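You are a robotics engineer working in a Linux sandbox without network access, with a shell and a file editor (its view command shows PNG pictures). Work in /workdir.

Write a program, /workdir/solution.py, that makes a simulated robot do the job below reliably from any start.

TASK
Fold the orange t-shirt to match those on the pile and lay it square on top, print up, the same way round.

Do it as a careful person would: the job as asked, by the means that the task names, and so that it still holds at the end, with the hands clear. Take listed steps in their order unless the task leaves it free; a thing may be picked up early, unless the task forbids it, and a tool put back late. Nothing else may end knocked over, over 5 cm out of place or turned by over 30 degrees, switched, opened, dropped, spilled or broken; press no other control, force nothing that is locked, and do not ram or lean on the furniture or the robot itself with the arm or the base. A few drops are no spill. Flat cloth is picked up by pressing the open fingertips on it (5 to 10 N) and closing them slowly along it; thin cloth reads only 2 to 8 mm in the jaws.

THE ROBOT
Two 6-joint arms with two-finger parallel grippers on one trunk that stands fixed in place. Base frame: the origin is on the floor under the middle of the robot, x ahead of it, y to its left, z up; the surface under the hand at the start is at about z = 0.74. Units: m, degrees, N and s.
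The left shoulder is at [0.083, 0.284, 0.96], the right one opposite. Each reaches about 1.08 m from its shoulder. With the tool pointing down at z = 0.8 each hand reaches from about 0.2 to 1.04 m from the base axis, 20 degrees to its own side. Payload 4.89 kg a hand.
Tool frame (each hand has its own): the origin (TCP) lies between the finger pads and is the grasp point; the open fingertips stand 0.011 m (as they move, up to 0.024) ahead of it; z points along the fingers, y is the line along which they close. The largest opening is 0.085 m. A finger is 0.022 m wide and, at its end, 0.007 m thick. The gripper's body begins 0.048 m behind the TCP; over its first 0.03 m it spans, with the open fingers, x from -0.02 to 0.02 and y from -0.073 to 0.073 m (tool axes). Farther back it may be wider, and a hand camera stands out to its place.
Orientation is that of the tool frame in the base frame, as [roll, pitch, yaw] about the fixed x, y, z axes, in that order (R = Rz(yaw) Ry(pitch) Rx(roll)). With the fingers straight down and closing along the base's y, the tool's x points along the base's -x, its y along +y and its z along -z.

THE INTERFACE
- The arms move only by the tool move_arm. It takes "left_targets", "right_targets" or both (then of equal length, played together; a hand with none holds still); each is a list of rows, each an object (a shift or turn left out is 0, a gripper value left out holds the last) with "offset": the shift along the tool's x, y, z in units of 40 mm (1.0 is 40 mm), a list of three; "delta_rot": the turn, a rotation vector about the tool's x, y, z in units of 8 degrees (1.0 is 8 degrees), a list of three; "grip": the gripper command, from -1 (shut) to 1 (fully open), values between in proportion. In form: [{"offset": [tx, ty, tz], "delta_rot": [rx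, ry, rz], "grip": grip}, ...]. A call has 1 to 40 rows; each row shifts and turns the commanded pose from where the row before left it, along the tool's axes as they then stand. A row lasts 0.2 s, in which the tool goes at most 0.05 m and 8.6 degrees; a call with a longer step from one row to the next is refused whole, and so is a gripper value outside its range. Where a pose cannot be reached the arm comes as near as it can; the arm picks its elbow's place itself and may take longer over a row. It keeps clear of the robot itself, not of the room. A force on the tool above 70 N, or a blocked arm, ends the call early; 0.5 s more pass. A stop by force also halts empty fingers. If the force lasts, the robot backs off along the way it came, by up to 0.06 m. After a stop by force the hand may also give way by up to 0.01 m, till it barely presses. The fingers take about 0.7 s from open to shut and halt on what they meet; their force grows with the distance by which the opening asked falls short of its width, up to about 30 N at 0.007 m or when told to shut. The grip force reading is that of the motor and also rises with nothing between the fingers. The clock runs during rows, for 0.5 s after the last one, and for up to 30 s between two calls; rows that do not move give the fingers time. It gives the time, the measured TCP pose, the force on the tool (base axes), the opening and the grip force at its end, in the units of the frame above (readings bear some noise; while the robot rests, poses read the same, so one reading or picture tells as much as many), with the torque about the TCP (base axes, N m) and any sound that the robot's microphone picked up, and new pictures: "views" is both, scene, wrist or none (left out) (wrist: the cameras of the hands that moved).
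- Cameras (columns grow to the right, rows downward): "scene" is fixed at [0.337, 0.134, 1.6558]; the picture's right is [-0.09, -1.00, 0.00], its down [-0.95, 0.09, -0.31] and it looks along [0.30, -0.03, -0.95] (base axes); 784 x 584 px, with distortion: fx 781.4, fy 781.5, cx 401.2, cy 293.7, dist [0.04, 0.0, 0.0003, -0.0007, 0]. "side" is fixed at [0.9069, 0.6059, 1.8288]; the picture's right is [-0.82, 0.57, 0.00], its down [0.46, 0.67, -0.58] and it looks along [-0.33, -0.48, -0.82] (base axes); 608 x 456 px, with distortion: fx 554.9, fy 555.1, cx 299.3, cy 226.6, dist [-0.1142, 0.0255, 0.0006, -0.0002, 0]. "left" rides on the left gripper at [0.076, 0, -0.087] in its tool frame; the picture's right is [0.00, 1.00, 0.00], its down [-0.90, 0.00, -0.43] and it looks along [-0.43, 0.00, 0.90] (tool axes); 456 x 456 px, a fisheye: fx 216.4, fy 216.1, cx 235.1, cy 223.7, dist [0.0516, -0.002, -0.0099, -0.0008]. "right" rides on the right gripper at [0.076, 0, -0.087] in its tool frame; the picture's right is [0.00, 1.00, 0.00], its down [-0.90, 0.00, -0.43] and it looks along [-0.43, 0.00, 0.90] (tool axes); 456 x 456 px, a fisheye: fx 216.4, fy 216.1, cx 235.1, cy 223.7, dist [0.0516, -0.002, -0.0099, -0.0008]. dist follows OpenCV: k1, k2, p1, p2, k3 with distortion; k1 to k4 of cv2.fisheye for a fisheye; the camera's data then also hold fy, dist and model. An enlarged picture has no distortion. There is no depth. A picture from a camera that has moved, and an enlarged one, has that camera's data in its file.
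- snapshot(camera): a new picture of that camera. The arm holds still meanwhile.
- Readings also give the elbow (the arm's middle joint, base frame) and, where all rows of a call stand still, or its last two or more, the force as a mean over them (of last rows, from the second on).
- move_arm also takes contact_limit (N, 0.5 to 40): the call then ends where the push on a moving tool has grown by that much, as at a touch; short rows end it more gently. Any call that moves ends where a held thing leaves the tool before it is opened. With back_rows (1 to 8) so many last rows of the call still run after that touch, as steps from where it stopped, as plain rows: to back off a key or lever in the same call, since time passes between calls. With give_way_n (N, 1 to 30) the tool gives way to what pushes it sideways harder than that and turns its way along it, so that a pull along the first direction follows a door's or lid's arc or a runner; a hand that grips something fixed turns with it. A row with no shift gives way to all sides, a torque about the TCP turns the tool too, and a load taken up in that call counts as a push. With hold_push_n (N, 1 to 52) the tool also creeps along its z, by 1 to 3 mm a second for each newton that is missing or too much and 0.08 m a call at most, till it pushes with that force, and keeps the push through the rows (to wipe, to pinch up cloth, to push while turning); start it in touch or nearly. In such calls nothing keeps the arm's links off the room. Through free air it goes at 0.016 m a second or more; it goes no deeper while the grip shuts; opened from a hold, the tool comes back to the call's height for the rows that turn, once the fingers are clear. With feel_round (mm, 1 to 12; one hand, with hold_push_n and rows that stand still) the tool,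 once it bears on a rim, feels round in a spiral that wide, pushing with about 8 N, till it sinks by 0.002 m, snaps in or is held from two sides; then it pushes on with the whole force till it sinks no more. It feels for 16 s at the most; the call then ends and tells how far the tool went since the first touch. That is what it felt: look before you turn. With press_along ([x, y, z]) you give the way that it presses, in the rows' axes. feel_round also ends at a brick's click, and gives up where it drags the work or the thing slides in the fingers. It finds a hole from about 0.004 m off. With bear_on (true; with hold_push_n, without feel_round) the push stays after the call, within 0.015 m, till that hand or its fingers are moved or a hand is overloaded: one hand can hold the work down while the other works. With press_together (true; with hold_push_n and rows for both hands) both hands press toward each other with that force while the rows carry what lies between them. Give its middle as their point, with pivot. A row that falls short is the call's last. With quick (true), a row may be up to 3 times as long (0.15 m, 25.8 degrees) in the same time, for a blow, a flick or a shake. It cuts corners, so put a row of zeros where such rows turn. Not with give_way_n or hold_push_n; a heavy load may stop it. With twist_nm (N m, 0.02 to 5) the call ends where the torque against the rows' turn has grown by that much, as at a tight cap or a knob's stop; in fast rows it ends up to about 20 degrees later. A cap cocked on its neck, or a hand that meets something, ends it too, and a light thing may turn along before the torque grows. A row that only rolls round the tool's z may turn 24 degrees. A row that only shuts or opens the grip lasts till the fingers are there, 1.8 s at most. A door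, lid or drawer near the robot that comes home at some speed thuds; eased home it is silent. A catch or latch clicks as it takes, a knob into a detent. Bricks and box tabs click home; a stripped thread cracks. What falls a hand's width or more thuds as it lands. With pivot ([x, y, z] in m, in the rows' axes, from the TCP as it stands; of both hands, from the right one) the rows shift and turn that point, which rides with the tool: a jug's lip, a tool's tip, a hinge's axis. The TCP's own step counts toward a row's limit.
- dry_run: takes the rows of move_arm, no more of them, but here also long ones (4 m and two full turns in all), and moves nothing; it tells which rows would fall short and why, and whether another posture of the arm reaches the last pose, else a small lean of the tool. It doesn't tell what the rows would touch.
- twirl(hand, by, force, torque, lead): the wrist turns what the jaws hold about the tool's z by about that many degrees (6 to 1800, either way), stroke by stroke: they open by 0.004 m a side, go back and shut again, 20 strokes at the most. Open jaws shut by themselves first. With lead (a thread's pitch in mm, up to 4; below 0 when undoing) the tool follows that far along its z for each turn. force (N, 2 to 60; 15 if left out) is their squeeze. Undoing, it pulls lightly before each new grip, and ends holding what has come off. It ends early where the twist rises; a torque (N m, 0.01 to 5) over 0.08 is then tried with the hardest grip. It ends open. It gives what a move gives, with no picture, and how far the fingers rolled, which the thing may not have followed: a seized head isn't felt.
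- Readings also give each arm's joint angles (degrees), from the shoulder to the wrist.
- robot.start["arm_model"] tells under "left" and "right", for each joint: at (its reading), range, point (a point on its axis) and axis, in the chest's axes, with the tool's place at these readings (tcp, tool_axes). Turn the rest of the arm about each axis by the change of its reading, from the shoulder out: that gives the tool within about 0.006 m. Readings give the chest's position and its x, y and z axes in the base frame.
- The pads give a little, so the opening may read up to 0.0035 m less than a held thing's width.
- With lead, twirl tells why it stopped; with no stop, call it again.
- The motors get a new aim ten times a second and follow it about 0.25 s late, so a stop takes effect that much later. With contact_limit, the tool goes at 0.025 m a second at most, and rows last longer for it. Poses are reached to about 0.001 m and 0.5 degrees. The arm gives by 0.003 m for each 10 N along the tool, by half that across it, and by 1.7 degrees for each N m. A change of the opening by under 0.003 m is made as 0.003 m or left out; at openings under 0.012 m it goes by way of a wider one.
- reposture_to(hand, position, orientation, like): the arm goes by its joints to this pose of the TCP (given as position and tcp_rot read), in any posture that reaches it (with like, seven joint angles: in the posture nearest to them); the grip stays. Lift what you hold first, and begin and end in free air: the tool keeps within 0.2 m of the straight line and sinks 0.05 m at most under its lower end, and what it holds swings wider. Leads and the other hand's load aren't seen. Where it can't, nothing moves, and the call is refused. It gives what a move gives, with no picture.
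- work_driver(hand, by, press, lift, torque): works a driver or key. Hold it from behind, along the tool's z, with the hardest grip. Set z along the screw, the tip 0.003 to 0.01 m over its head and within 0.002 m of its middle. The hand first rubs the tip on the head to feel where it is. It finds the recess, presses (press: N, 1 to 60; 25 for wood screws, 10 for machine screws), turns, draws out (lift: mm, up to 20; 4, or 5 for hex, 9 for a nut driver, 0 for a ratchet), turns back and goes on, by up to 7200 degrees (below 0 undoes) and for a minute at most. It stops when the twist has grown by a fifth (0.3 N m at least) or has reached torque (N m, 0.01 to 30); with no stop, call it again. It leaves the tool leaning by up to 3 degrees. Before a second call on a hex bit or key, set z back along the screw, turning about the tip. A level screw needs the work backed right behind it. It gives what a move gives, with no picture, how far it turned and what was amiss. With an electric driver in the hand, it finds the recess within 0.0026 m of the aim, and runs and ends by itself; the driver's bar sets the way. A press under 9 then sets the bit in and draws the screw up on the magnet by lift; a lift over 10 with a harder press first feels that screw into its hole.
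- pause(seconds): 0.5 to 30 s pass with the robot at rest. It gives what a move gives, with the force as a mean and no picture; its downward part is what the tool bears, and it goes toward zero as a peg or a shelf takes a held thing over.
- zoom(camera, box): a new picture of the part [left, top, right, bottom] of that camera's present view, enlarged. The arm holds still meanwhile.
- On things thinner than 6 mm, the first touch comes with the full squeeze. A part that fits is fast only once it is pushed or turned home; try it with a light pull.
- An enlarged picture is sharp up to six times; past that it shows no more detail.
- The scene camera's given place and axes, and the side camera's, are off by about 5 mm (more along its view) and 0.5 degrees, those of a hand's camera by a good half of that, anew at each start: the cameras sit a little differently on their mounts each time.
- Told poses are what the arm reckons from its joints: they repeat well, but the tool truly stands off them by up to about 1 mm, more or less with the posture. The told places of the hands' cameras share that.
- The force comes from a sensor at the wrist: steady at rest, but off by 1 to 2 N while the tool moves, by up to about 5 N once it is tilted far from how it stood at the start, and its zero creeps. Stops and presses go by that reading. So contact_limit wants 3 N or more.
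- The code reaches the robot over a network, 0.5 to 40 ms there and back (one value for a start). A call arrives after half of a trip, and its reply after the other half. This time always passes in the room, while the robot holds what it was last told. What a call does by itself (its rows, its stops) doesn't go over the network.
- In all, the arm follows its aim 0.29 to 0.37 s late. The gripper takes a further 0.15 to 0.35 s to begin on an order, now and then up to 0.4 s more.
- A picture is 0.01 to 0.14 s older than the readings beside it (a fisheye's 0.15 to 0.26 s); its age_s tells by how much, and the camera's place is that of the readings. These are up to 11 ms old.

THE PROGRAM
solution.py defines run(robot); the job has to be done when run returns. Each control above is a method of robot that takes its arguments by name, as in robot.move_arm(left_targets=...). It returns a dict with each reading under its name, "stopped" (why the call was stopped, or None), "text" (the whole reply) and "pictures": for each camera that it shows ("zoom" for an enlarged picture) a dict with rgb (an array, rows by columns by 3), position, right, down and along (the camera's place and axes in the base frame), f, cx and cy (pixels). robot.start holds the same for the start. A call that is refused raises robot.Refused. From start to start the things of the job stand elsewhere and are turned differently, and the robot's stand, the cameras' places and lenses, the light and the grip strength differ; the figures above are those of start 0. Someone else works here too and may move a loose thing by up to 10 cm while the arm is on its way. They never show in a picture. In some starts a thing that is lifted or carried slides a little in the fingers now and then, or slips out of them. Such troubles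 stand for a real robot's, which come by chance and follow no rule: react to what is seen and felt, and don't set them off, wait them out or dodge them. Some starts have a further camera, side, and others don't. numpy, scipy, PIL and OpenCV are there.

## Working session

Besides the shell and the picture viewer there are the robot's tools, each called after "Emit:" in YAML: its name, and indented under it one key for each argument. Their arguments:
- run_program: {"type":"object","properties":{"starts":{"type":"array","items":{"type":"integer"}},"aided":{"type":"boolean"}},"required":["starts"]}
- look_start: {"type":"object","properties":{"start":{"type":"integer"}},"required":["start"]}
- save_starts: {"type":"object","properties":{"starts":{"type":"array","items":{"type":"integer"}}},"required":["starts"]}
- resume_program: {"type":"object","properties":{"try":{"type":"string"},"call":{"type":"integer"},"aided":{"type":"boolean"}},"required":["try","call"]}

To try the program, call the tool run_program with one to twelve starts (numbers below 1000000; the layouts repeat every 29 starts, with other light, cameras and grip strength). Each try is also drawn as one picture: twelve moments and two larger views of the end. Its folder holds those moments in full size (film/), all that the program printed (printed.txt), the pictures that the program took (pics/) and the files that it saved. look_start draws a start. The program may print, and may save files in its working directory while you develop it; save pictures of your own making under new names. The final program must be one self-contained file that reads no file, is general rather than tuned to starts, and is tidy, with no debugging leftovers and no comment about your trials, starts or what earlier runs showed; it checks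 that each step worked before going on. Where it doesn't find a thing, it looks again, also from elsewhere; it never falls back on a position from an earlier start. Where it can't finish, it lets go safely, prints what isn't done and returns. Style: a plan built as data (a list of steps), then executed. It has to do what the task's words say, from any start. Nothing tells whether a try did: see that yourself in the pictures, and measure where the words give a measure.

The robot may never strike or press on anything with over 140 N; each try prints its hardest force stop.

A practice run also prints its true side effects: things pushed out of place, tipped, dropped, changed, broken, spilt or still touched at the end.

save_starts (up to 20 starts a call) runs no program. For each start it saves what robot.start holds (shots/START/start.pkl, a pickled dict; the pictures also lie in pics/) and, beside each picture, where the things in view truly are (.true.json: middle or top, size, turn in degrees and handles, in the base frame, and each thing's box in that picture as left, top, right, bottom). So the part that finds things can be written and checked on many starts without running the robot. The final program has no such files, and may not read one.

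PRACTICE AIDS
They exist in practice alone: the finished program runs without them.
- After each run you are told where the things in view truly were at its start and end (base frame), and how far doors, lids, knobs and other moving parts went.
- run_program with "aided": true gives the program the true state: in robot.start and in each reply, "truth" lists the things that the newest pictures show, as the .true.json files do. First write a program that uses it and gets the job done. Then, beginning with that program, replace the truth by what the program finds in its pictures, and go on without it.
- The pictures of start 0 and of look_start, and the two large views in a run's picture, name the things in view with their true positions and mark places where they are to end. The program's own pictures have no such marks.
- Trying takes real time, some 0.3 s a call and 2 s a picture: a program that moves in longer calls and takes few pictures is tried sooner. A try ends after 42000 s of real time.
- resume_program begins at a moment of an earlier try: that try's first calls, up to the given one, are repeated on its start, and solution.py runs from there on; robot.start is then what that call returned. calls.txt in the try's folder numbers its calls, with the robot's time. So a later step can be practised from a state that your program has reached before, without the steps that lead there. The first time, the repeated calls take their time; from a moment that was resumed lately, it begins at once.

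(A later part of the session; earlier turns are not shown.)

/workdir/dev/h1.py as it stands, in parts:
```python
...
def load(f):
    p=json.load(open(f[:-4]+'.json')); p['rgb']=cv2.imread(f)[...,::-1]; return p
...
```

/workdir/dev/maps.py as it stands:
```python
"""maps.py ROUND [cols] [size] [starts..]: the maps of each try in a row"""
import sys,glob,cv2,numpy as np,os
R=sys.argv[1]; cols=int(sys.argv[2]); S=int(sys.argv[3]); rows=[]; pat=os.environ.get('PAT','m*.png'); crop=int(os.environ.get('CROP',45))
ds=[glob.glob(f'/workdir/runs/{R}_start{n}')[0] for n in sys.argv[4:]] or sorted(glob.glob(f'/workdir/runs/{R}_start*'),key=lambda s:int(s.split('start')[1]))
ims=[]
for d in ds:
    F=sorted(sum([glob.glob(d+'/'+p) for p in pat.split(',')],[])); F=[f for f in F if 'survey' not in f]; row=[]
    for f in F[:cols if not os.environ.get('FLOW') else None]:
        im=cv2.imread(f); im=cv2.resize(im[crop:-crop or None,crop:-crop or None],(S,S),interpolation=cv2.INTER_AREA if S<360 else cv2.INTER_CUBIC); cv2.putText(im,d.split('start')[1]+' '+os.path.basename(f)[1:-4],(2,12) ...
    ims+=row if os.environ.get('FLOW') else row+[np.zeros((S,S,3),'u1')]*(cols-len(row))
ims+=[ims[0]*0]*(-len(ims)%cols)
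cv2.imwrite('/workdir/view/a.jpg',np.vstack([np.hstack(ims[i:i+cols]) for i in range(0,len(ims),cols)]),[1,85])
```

```bash
cd /workdir; python3 dev/fin.py 014 4 380 3 12 15 17 22 25 27; cp view/a.jpg view/b.jpg; PAT='m*check_flat.png,m*fold_*.png,m*even*.png,m*bundle.png,m999*' python3 dev/maps.py 014 6 250 3 12 15 17 22 25 27; for n in 3 12 15 17 22 25 27; do echo == $n; grep -h "bundle \[\|stack rise\|pushed\|excess\|SETBACK\|leant" runs/014_start$n/log.txt | cut -c1-190; done
```

```text
== 3
     excess [-0.022, -0.024, -0.024, -0.025, -0.027, -0.021, -0.029, -0.022] [-0.038, -0.031, -0.029, -0.029, -0.031, -0.032, -0.034, -0.034]
     bundle [0.094, -0.078, -0.036, 0.2]
     stack rise 0.041 gear [-0.0, -0.015] turn -1.5 out [-0.01, 0.002, 0.012, 0.002]
== 12
     excess [-0.032, -0.03, -0.031, -0.033, -0.036, -0.026, -0.034, -0.029] [-0.047, -0.041, -0.034, -0.034, -0.033, -0.033, -0.034, -0.036]
     bundle [0.079, -0.076, -0.022, 0.217]
     stack rise 0.036 gear [-0.01, -0.004] turn -5.0 out [-0.005, 0.001, 0.006, 0.017]
== 15
     excess [-0.029, -0.027, -0.027, -0.027, -0.031, -0.021, -0.012, -0.013] [-0.034, -0.033, -0.033, -0.035, -0.037, -0.035, -0.031, -0.028]
     bundle [0.103, -0.066, -0.01, 0.192]
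     stack rise 0.042 gear [-0.003, -0.023] turn -3.5 out [-0.001, 0.002, 0.023, -0.005]
== 17
     excess [-0.022, -0.021, -0.021, -0.022, -0.026, -0.034, -0.034, -0.031] [-0.056, -0.05, -0.044, -0.043, -0.039, -0.039, -0.036, -0.034]
     bundle [0.087, -0.074, -0.009, 0.23]
     stack rise 0.049 gear [0.0, -0.018] turn 1.5 out [-0.012, 0.001, 0.011, 0.005]
== 22
     excess [-0.041, -0.037, -0.038, -0.042, -0.042, -0.041, -0.039, -0.037] [-0.023, -0.025, -0.025, -0.024, -0.03, -0.036, -0.033, -0.029]
     pushed [-0.028, -0.012] [-0.025, -0.016] 2.0
     bundle [0.066, -0.086, -0.012, 0.22]
     stack rise 0.044 gear [-0.008, -0.027] turn 1.5 out [0.0, -0.004, 0.016, 0.002]
SETBACK check_stack the shirt doesn't lie square on the pile None
     pushed [0.027, 0.012] [0.016, 0.006] -2.5
     stack rise 0.042 gear [-0.01, -0.021] turn 3.0 out [-0.001, -0.001, 0.01, 0.011]
== 25
     excess [-0.025, -0.023, -0.023, -0.021, -0.023, -0.024, -0.024, -0.024] [-0.026, -0.022, -0.02, -0.017, -0.017, -0.021, -0.021, -0.021]
     pushed [-0.049, 0.009] [-0.051, 0.008] -0.5
     bundle [0.092, -0.09, -0.016, 0.196]
     stack rise 0.046 gear [0.005, -0.007] turn -4.5 out [-0.003, 0.002, 0.01, -0.005]
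     pushed [0.05, -0.009] [0.043, -0.007] -0.5
     stack rise 0.046 gear [0.007, -0.002] turn -4.0 out [0.0, 0.0, 0.004, -0.001]
== 27
     excess [-0.025, -0.024, -0.025, -0.027, -0.03, -0.01, -0.011, -0.008] [-0.041, -0.036, -0.031, -0.028, -0.03, -0.03, -0.029, -0.028]
     bundle [0.105, -0.07, -0.023, 0.202]
     stack rise 0.041 gear [-0.007, -0.026] turn 0.0 out [-0.013, 0.002, 0.014, 0.005]
SETBACK check_stack the shirt doesn't lie square on the pile None
```

View /workdir/view/a.jpg

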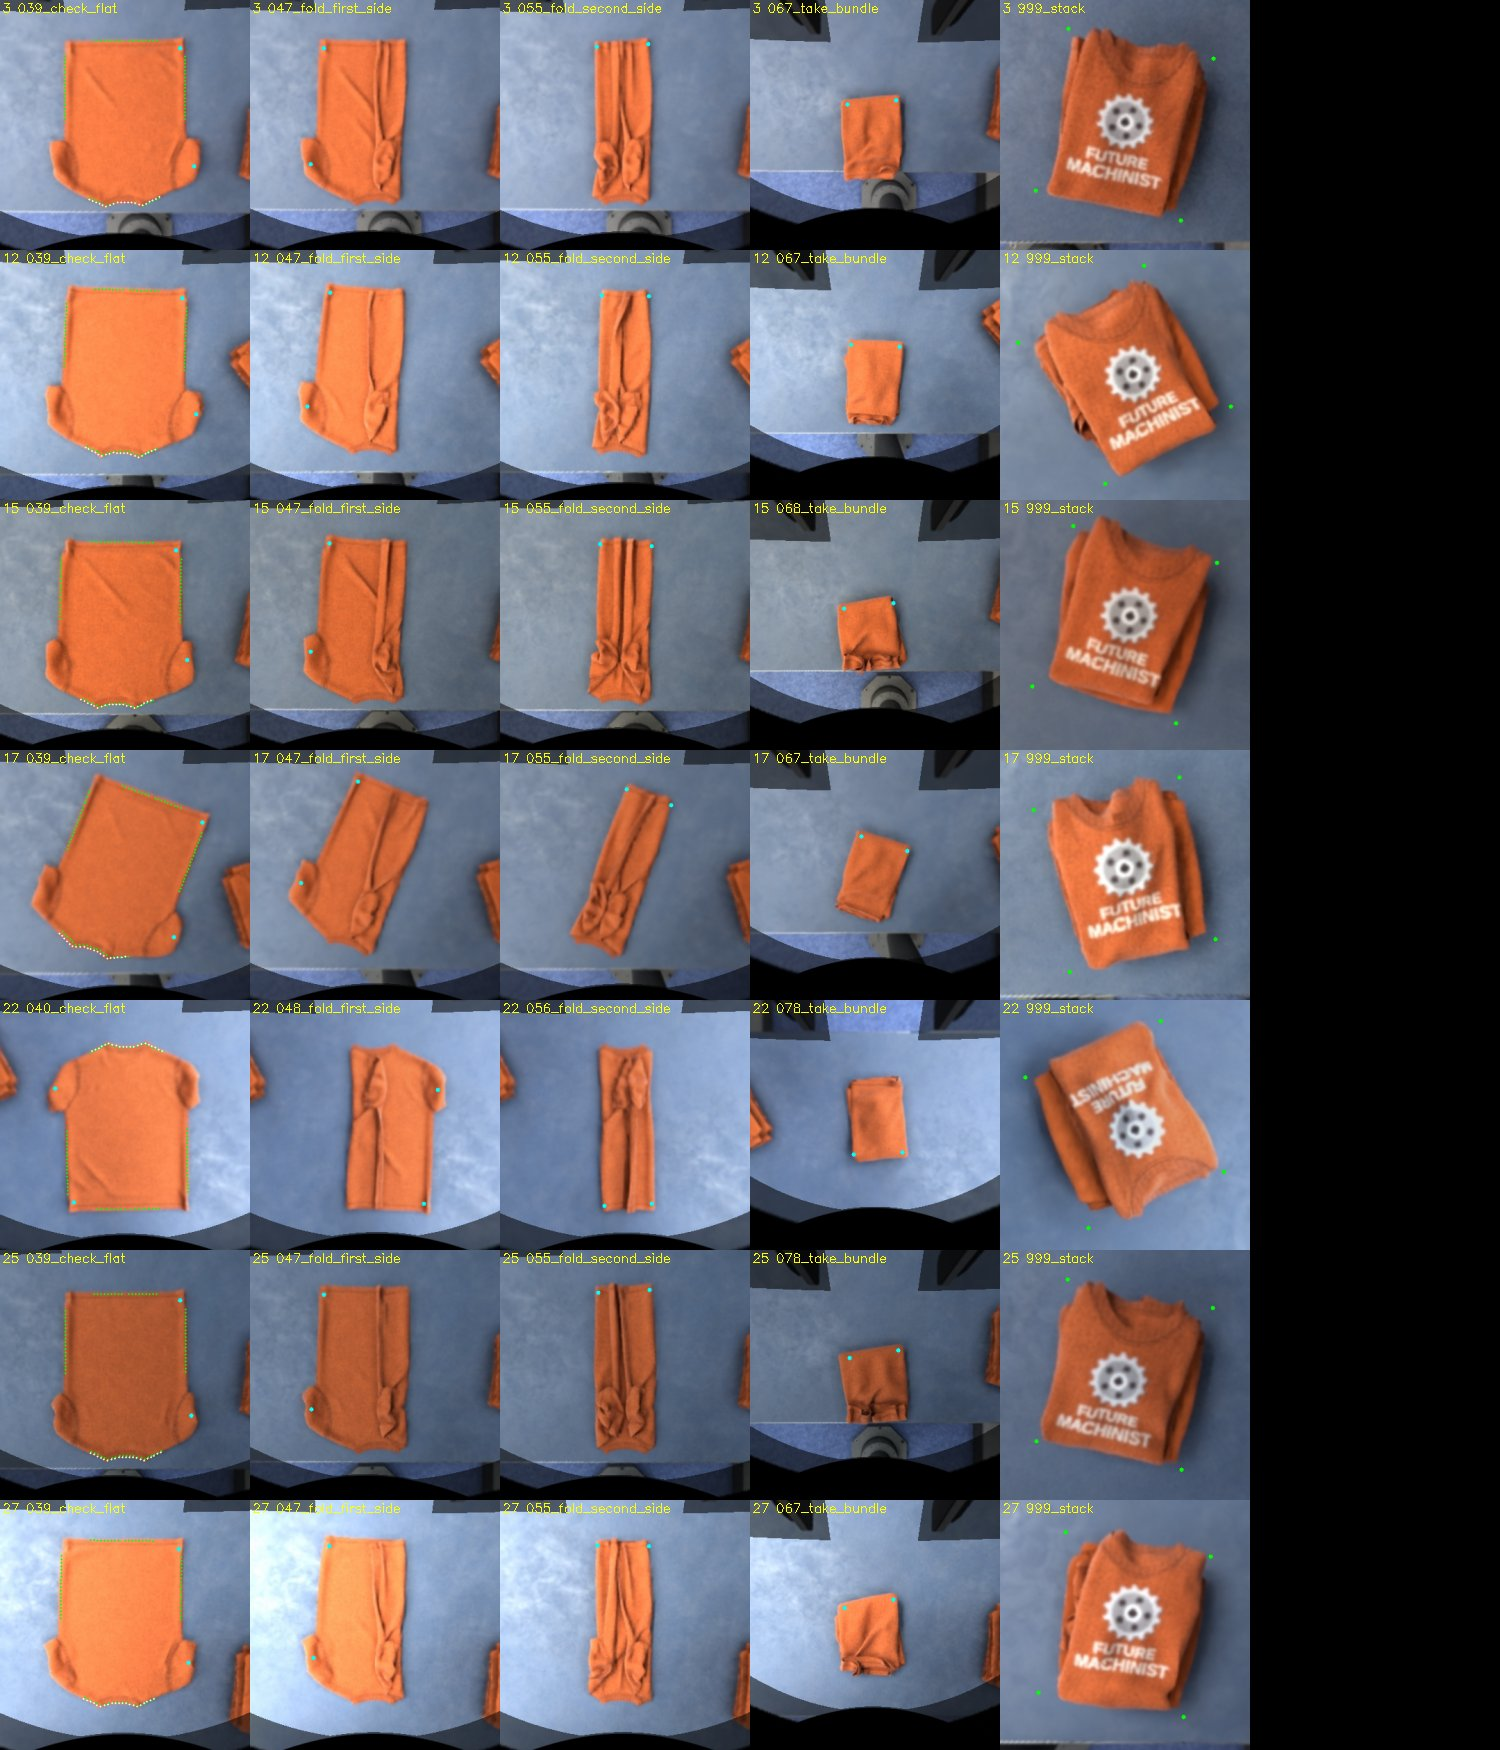

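View /workdir/view/b.jpg

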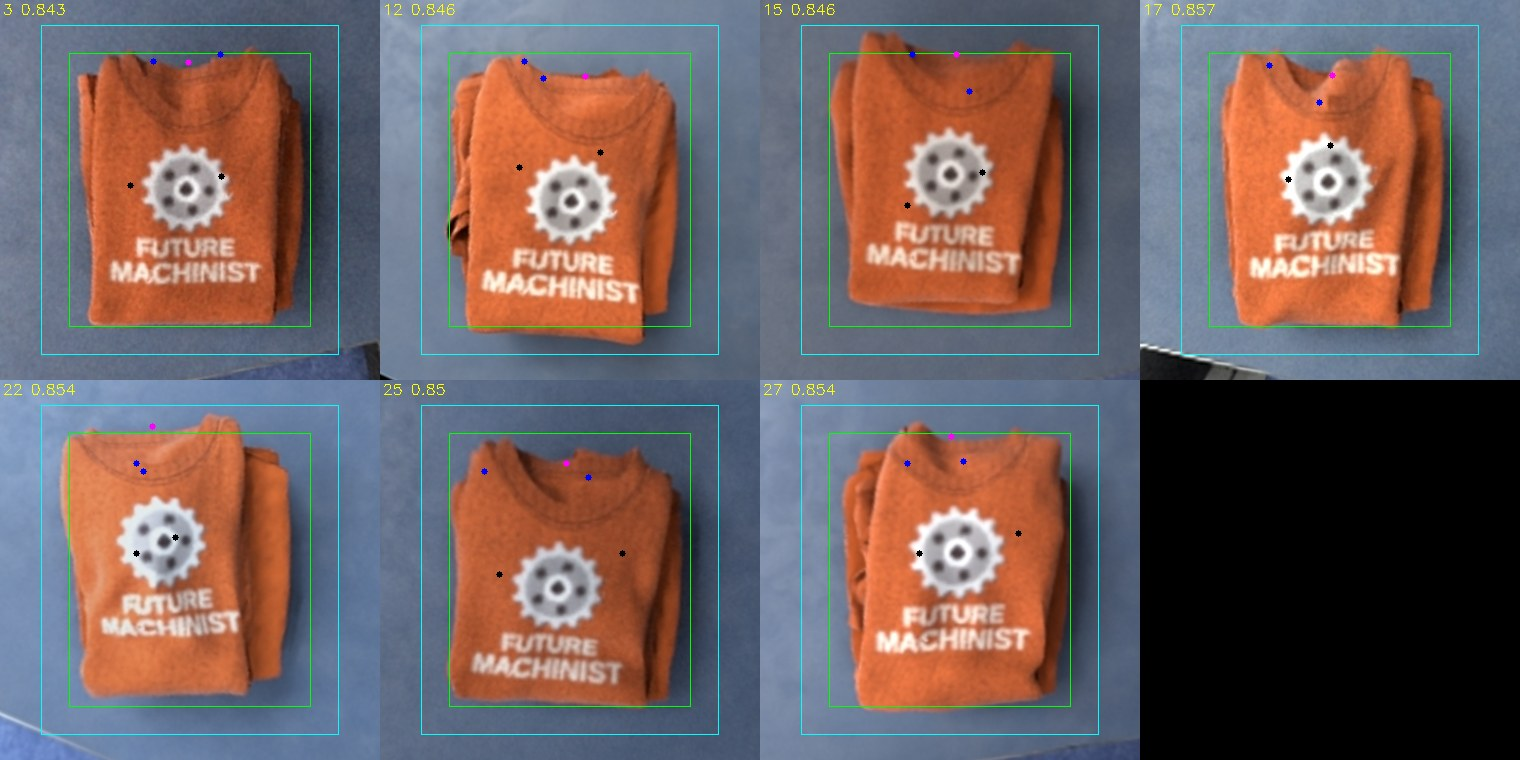

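```bash
cd /workdir; FLOW=1 python3 dev/maps.py 014 10 190 1 2 6 7 10; for n in 1 2 6 7 10; do echo == $n; grep -h "excess\|SETBACK\|leant" runs/014_start$n/log.txt | cut -c1-190; done
```

```text
== 1
     excess [-0.047, -0.04, -0.033, -0.034, -0.029, -0.028, -0.027, -0.027] [-0.028, -0.029, -0.028, -0.031, -0.036, -0.037, -0.033, -0.03]
SETBACK fold_hem no cloth in the left and the right hand None
SETBACK lay_out the shirt hasn't come open take a tip
SETBACK lay_out the shirt hasn't come open take a tip
SETBACK lay_out stopped in row 2 (left hand): the held thing left the tool; the commanded pose is now the measured one None
== 2
SETBACK lay_out the shirt hasn't come open take a tip
SETBACK lay_out the shirt hasn't come open take a tip
     excess [-0.03, -0.031, -0.034, -0.034, -0.037, -0.028, -0.02, -0.015] [-0.043, -0.041, -0.034, -0.029, -0.032, -0.034, -0.031, -0.027]
SETBACK fold_hem no cloth in the left and the right hand None
== 6
SETBACK lay_out the shirt hasn't come open take a tip
SETBACK check_flat the shirt lies with its print up take a tip
SETBACK lay_out the shirt hasn't come open take a tip
SETBACK lay_out the shirt hasn't come open take a tip
== 7
     excess [-0.029, -0.027, -0.029, -0.032, -0.036, -0.033, -0.025, -0.036] [-0.042, -0.037, -0.031, -0.029, -0.032, -0.034, -0.032, -0.028]
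SETBACK fold_hem no cloth in the right hand None
SETBACK lay_out the shirt hasn't come open take a tip
SETBACK lay_out the shirt hasn't come open take a tip
SETBACK lay_out the shirt hasn't come open take a tip
== 10
     excess [-0.025, -0.027, -0.026, -0.025, -0.028, -0.025, -0.034, -0.029] [-0.056, -0.047, -0.043, -0.036, -0.033, -0.032, -0.029, -0.028]
SETBACK fold_hem no cloth in the left hand None
SETBACK lay_out the shirt hasn't come open take a tip
SETBACK lay_out stopped in row 2 (left hand): the held thing left the tool; the commanded pose is now the measured one None
```

View /workdir/view/a.jpg

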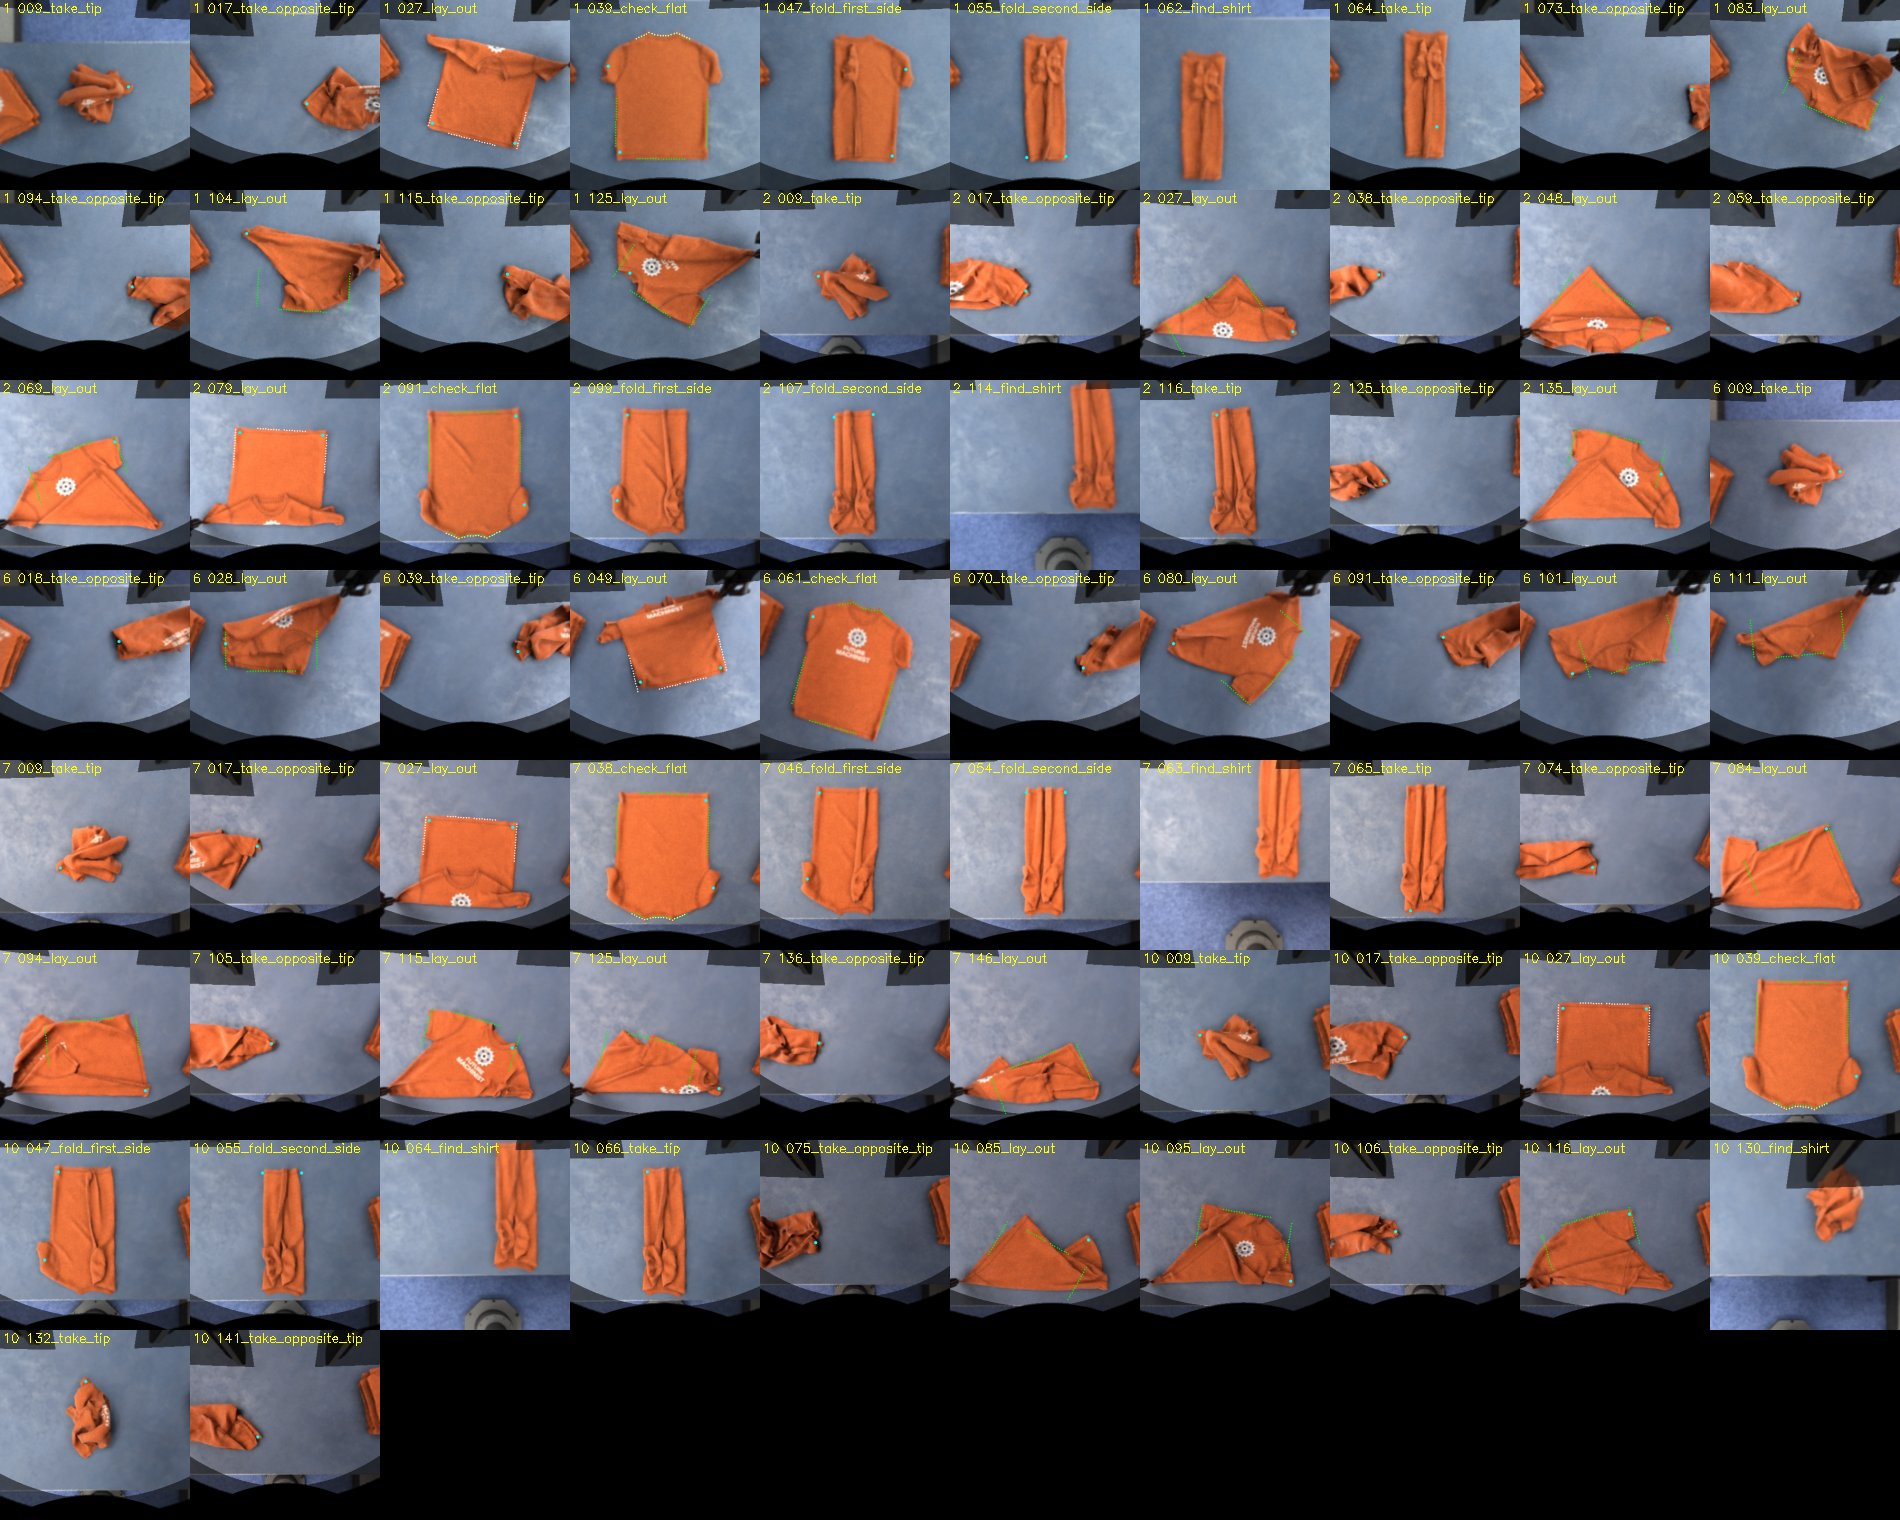

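```bash
cd /workdir; cat dev/big.py dev/side.py; python3 - <<'E'
import json,glob
T=json.load(open(glob.glob('/workdir/shots/3/pics/*scene.true.json')[0]))
print(json.dumps(T)[:1500])
E
ls runs/014_start25/pics | tail -30 | tr '\n' ' '; grep -h "work \[" runs/014_*/log.txt | cut -c1-200
```

```text
"""big.py cols size half file...: maps re-centred on the cloth, enlarged"""
import sys,glob,cv2,numpy as np
cols,S,H=int(sys.argv[1]),int(sys.argv[2]),int(float(sys.argv[3])/.002); ims=[]
for p in sys.argv[4:]:
  for f in sorted(glob.glob('/workdir/runs/'+p)):
    im=cv2.imread(f); m=(im[...,2].astype(int)-im[...,0]>50).astype('u1'); n,l,st,c=cv2.connectedComponentsWithStats(m); k=1+np.argmin(np.hypot(*(c[1:]-225).T)+1e3*(st[1:,4]<2500)); x,y=st[k,0]+st[k,2]/2,st[k,1]+st[k,3]/2
    o=cv2.resize(cv2.getRectSubPix(im,(2*H,2*H),(float(x),float(y))),(S,S),interpolation=cv2.INTER_CUBIC); cv2.putText(o,f.split('start')[1].replace('/m',' ')[:-4],(2,13),0,.45,(0,255,255),1); ims.append(o)
ims+=[ims[0]*0]*(-len(ims)%cols)
cv2.imwrite('/workdir/view/a.jpg',np.vstack([np.hstack(ims[i:i+cols]) for i in range(0,len(ims),cols)]),[1,85])
"""side.py size half ROUND_startN:n,n,.. : pictures cropped round the pile (or TCP with AT=tcp)"""
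import sys,cv2,numpy as np,json,re,glob
S,H=int(sys.argv[1]),float(sys.argv[2]); rows=[]
for a in sys.argv[3:]:
  d,fs=a.split(':'); D=f'/workdir/runs/{d}'; L=open(D+'/log.txt').read(); m=re.search(r'pile (\[.*?\])',L); P=np.array(eval(m[1])+[.88]); row=[]
  if fs.startswith('-'): fs=[f.split('/')[-1][:-4] for f in sorted(glob.glob(D+'/pics/*_side.png'))[int(fs):]]
  else: fs=[f if '_' in f else f'{int(f):03d}_side' for f in fs.split(',')]
  for f in fs:
    im=cv2.imread(f'{D}/pics/{f}.png'); c=json.load(open(f'{D}/pics/{f}.json')); r=P-c['position']; z=r@c['along']; x,y=c['cx']+c['f']*(r@c['right'])/z,c['cy']+c['f']*(r@c['down'])/z; h=int(H*c['f']/z)
    o=cv2.resize(cv2.getRectSubPix(im,(2*h,2*h),(float(x),float(y))),(S,S),interpolation=cv2.INTER_CUBIC); cv2.putText(o,d.split('start')[1]+' '+f,(2,13),0,.45,(0,255,255),1); row.append(o)
  rows.append(row)
n=max(map(len,rows)); cv2.imwrite('/workdir/view/a.jpg',np.vstack([np.hstack(r+[r[0]*0]*(n-len(r))) for r in rows]),[1,85])
{"time_s": 0.0, "things": [{"name": "orange t-shirt", "centre": [0.732, 0.102, 0.766], "corners": [[0.837, 0.161, 0.743], [0.687, 0.245, 0.748], [0.618, 0.042, 0.745], [0.768, -0.027, 0.77]], "top_z": 0.82, "own_corners": [[0.684, 0.068, 0.746], [0.699, 0.119, 0.742], [0.749, 0.072, 0.741], [0.699, 0.244, 0.747]], "lies_open": 0.2, "neck": [0.763, 0.148, 0.742], "box": [265, 374, 530, 592]}, {"name": "folded orange t-shirt", "centre": [0.652, -0.329, 0.792], "size": [0.215, 0.244, 0.021], "yaw": -102.0, "tilt": 0, "foot_top_z": [0.781, 0.802], "box": [-1, 194, 146, 450]}, {"name": "folded orange t-shirt", "centre": [0.656, -0.333, 0.771], "size": [0.215, 0.244, 0.021], "yaw": -100.0, "tilt": 0, "foot_top_z": [0.759, 0.783], "box": [41, 263, 155, 454]}, {"name": "folded orange t-shirt", "centre":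 [0.65, -0.337, 0.75], "size": [0.215, 0.244, 0.021], "yaw": -103.0, "tilt": 0, "foot_top_z": [0.738, 0.762], "box": [83, 225, 160, 399]}]}
094_side.json 094_side.png 095_left.json 095_left.png 095_right.json 095_right.png 095_scene.json 095_scene.png 096_side.json 096_side.png 098_right.json 098_right.png 100_right.json 100_right.png 102_right.json 102_right.png 104_right.json 104_right.png 107_scene.json 107_scene.png 108_scene.json 108_scene.png 109_right.json 109_right.png 111_right.json 111_right.png 113_right.json 113_right.png 115_right.json 115_right.png      work [0.78, -0.13] 170 fold [0.81, -0.09] 180 table [[0.187, -0.653], [0.937, 0.743]] pile [0.694, 0.368] 29 [0.215, 0.24, 0.796]
     work [0.53, 0.08] 0 fold [0.53, 0.03] 0 table [[0.498, -0.682], [1.248, 0.69]] pile [0.775, -0.388] 188 [0.215, 0.239, 0.793]
     work [0.4, 0.19] -15 fold [0.36, 0.07] 0 table [[0.301, -0.695], [1.051, 0.705]] pile [0.597, -0.356] 211 [0.214, 0.239, 0.8]
     work [0.56, 0.23] -20 fold [0.53, 0.09] 0 table [[0.5, -0.695], [1.25, 0.693]] pile [0.74, -0.336] 166 [0.216, 0.24, 0.791]
     work [0.4, 0.27] -20 fold [0.37, 0.19] -20 table [[0.303, -0.746], [1.053, 0.65]] pile [0.509, -0.282] 192 [0.217, 0.243, 0.788]
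     work [0.53, 0.0] 0 fold [0.53, 0.01] 0 table [[0.502, -0.799], [1.252, 0.597]] pile [0.793, -0.503] 175 [0.214, 0.238, 0.802]
     work [0.83, -0.07] 180 fold [0.79, -0.02] 180 table [[0.193, -0.661], [0.943, 0.747]] pile [0.723, 0.411] 24 [0.212, 0.238, 0.791]
     work [0.54, 0.08] 0 fold [0.54, 0.03] 0 table [[0.508, -0.696], [1.256, 0.692]] pile [0.763, -0.399] 170 [0.213, 0.237, 0.793]
     work [0.38, 0.14] -10 fold [0.36, 0.07] 0 table [[0.2, -0.805], [0.95, 0.599]] pile [0.403, -0.334] 170 [0.214, 0.238, 0.8]
     work [0.51, 0.23] -20 fold [0.48, 0.11] 0 table [[0.452, -0.646], [1.202, 0.738]] pile [0.65, -0.325] 168 [0.213, 0.239, 0.793]
     work [0.82, -0.16] 200 fold [0.74, -0.24] 160 table [[0.193, -0.848], [0.943, 0.544]] pile [0.686, 0.229] 334 [0.215, 0.241, 0.791]
     work [0.58, 0.07] 0 fold [0.58, 0.02] 0 table [[0.551, -0.749], [1.301, 0.647]] pile [0.781, -0.43] 153 [0.215, 0.24, 0.8]
```

```bash
cd /workdir; python3 dev/big.py 3 600 .29 '014_start25/m*check_flat.png' '014_start25/m*fold_first*.png' '014_start25/m*fold_second*.png' '014_start22/m*check_flat.png' '014_start22/m*fold_first*.png' '014_start22/m*fold_second*.png'; cp view/a.jpg view/b.jpg; python3 dev/side.py 330 .26 014_start25:-5 014_start3:-5 014_start15:-5 014_start17:-5 2>&1 | tail -1; for n in 25 22 3 12; do grep -A8 "== check_flat" runs/014_start$n/log.txt | grep "tee\|shirt" ; grep -h "   shirt" runs/014_start$n/log.txt; done
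```

```text
ValueError: operands could not be broadcast together with shapes (4,) (3,) 
     tee [[1.009, 0.206, 0.742], [1.009, -0.138, 0.747], [0.685, -0.15, 0.741], [0.665, 0.199, 0.741]] [0.535, 0.03, 0.742] 0.779
     shirt [0.5222, 0.0269] 0.13
     tee [[0.319, -0.2, 0.752], [0.316, 0.143, 0.747], [0.648, 0.153, 0.741], [0.665, -0.188, 0.741]] [0.787, -0.024, 0.742] 0.778
     shirt [0.7944, -0.0267] -179.69
     tee [[0.952, 0.289, 0.742], [0.956, -0.058, 0.748], [0.608, -0.073, 0.741], [0.608, 0.282, 0.741]] [0.48, 0.113, 0.742] 0.774
     shirt [0.4757, 0.1105] -0.28
     tee [[0.845, 0.232, 0.742], [0.83, -0.101, 0.742], [0.486, -0.117, 0.741], [0.487, 0.246, 0.741]] [0.366, 0.082, 0.742] 0.77
     shirt [0.3544, 0.0831] -2.32
```

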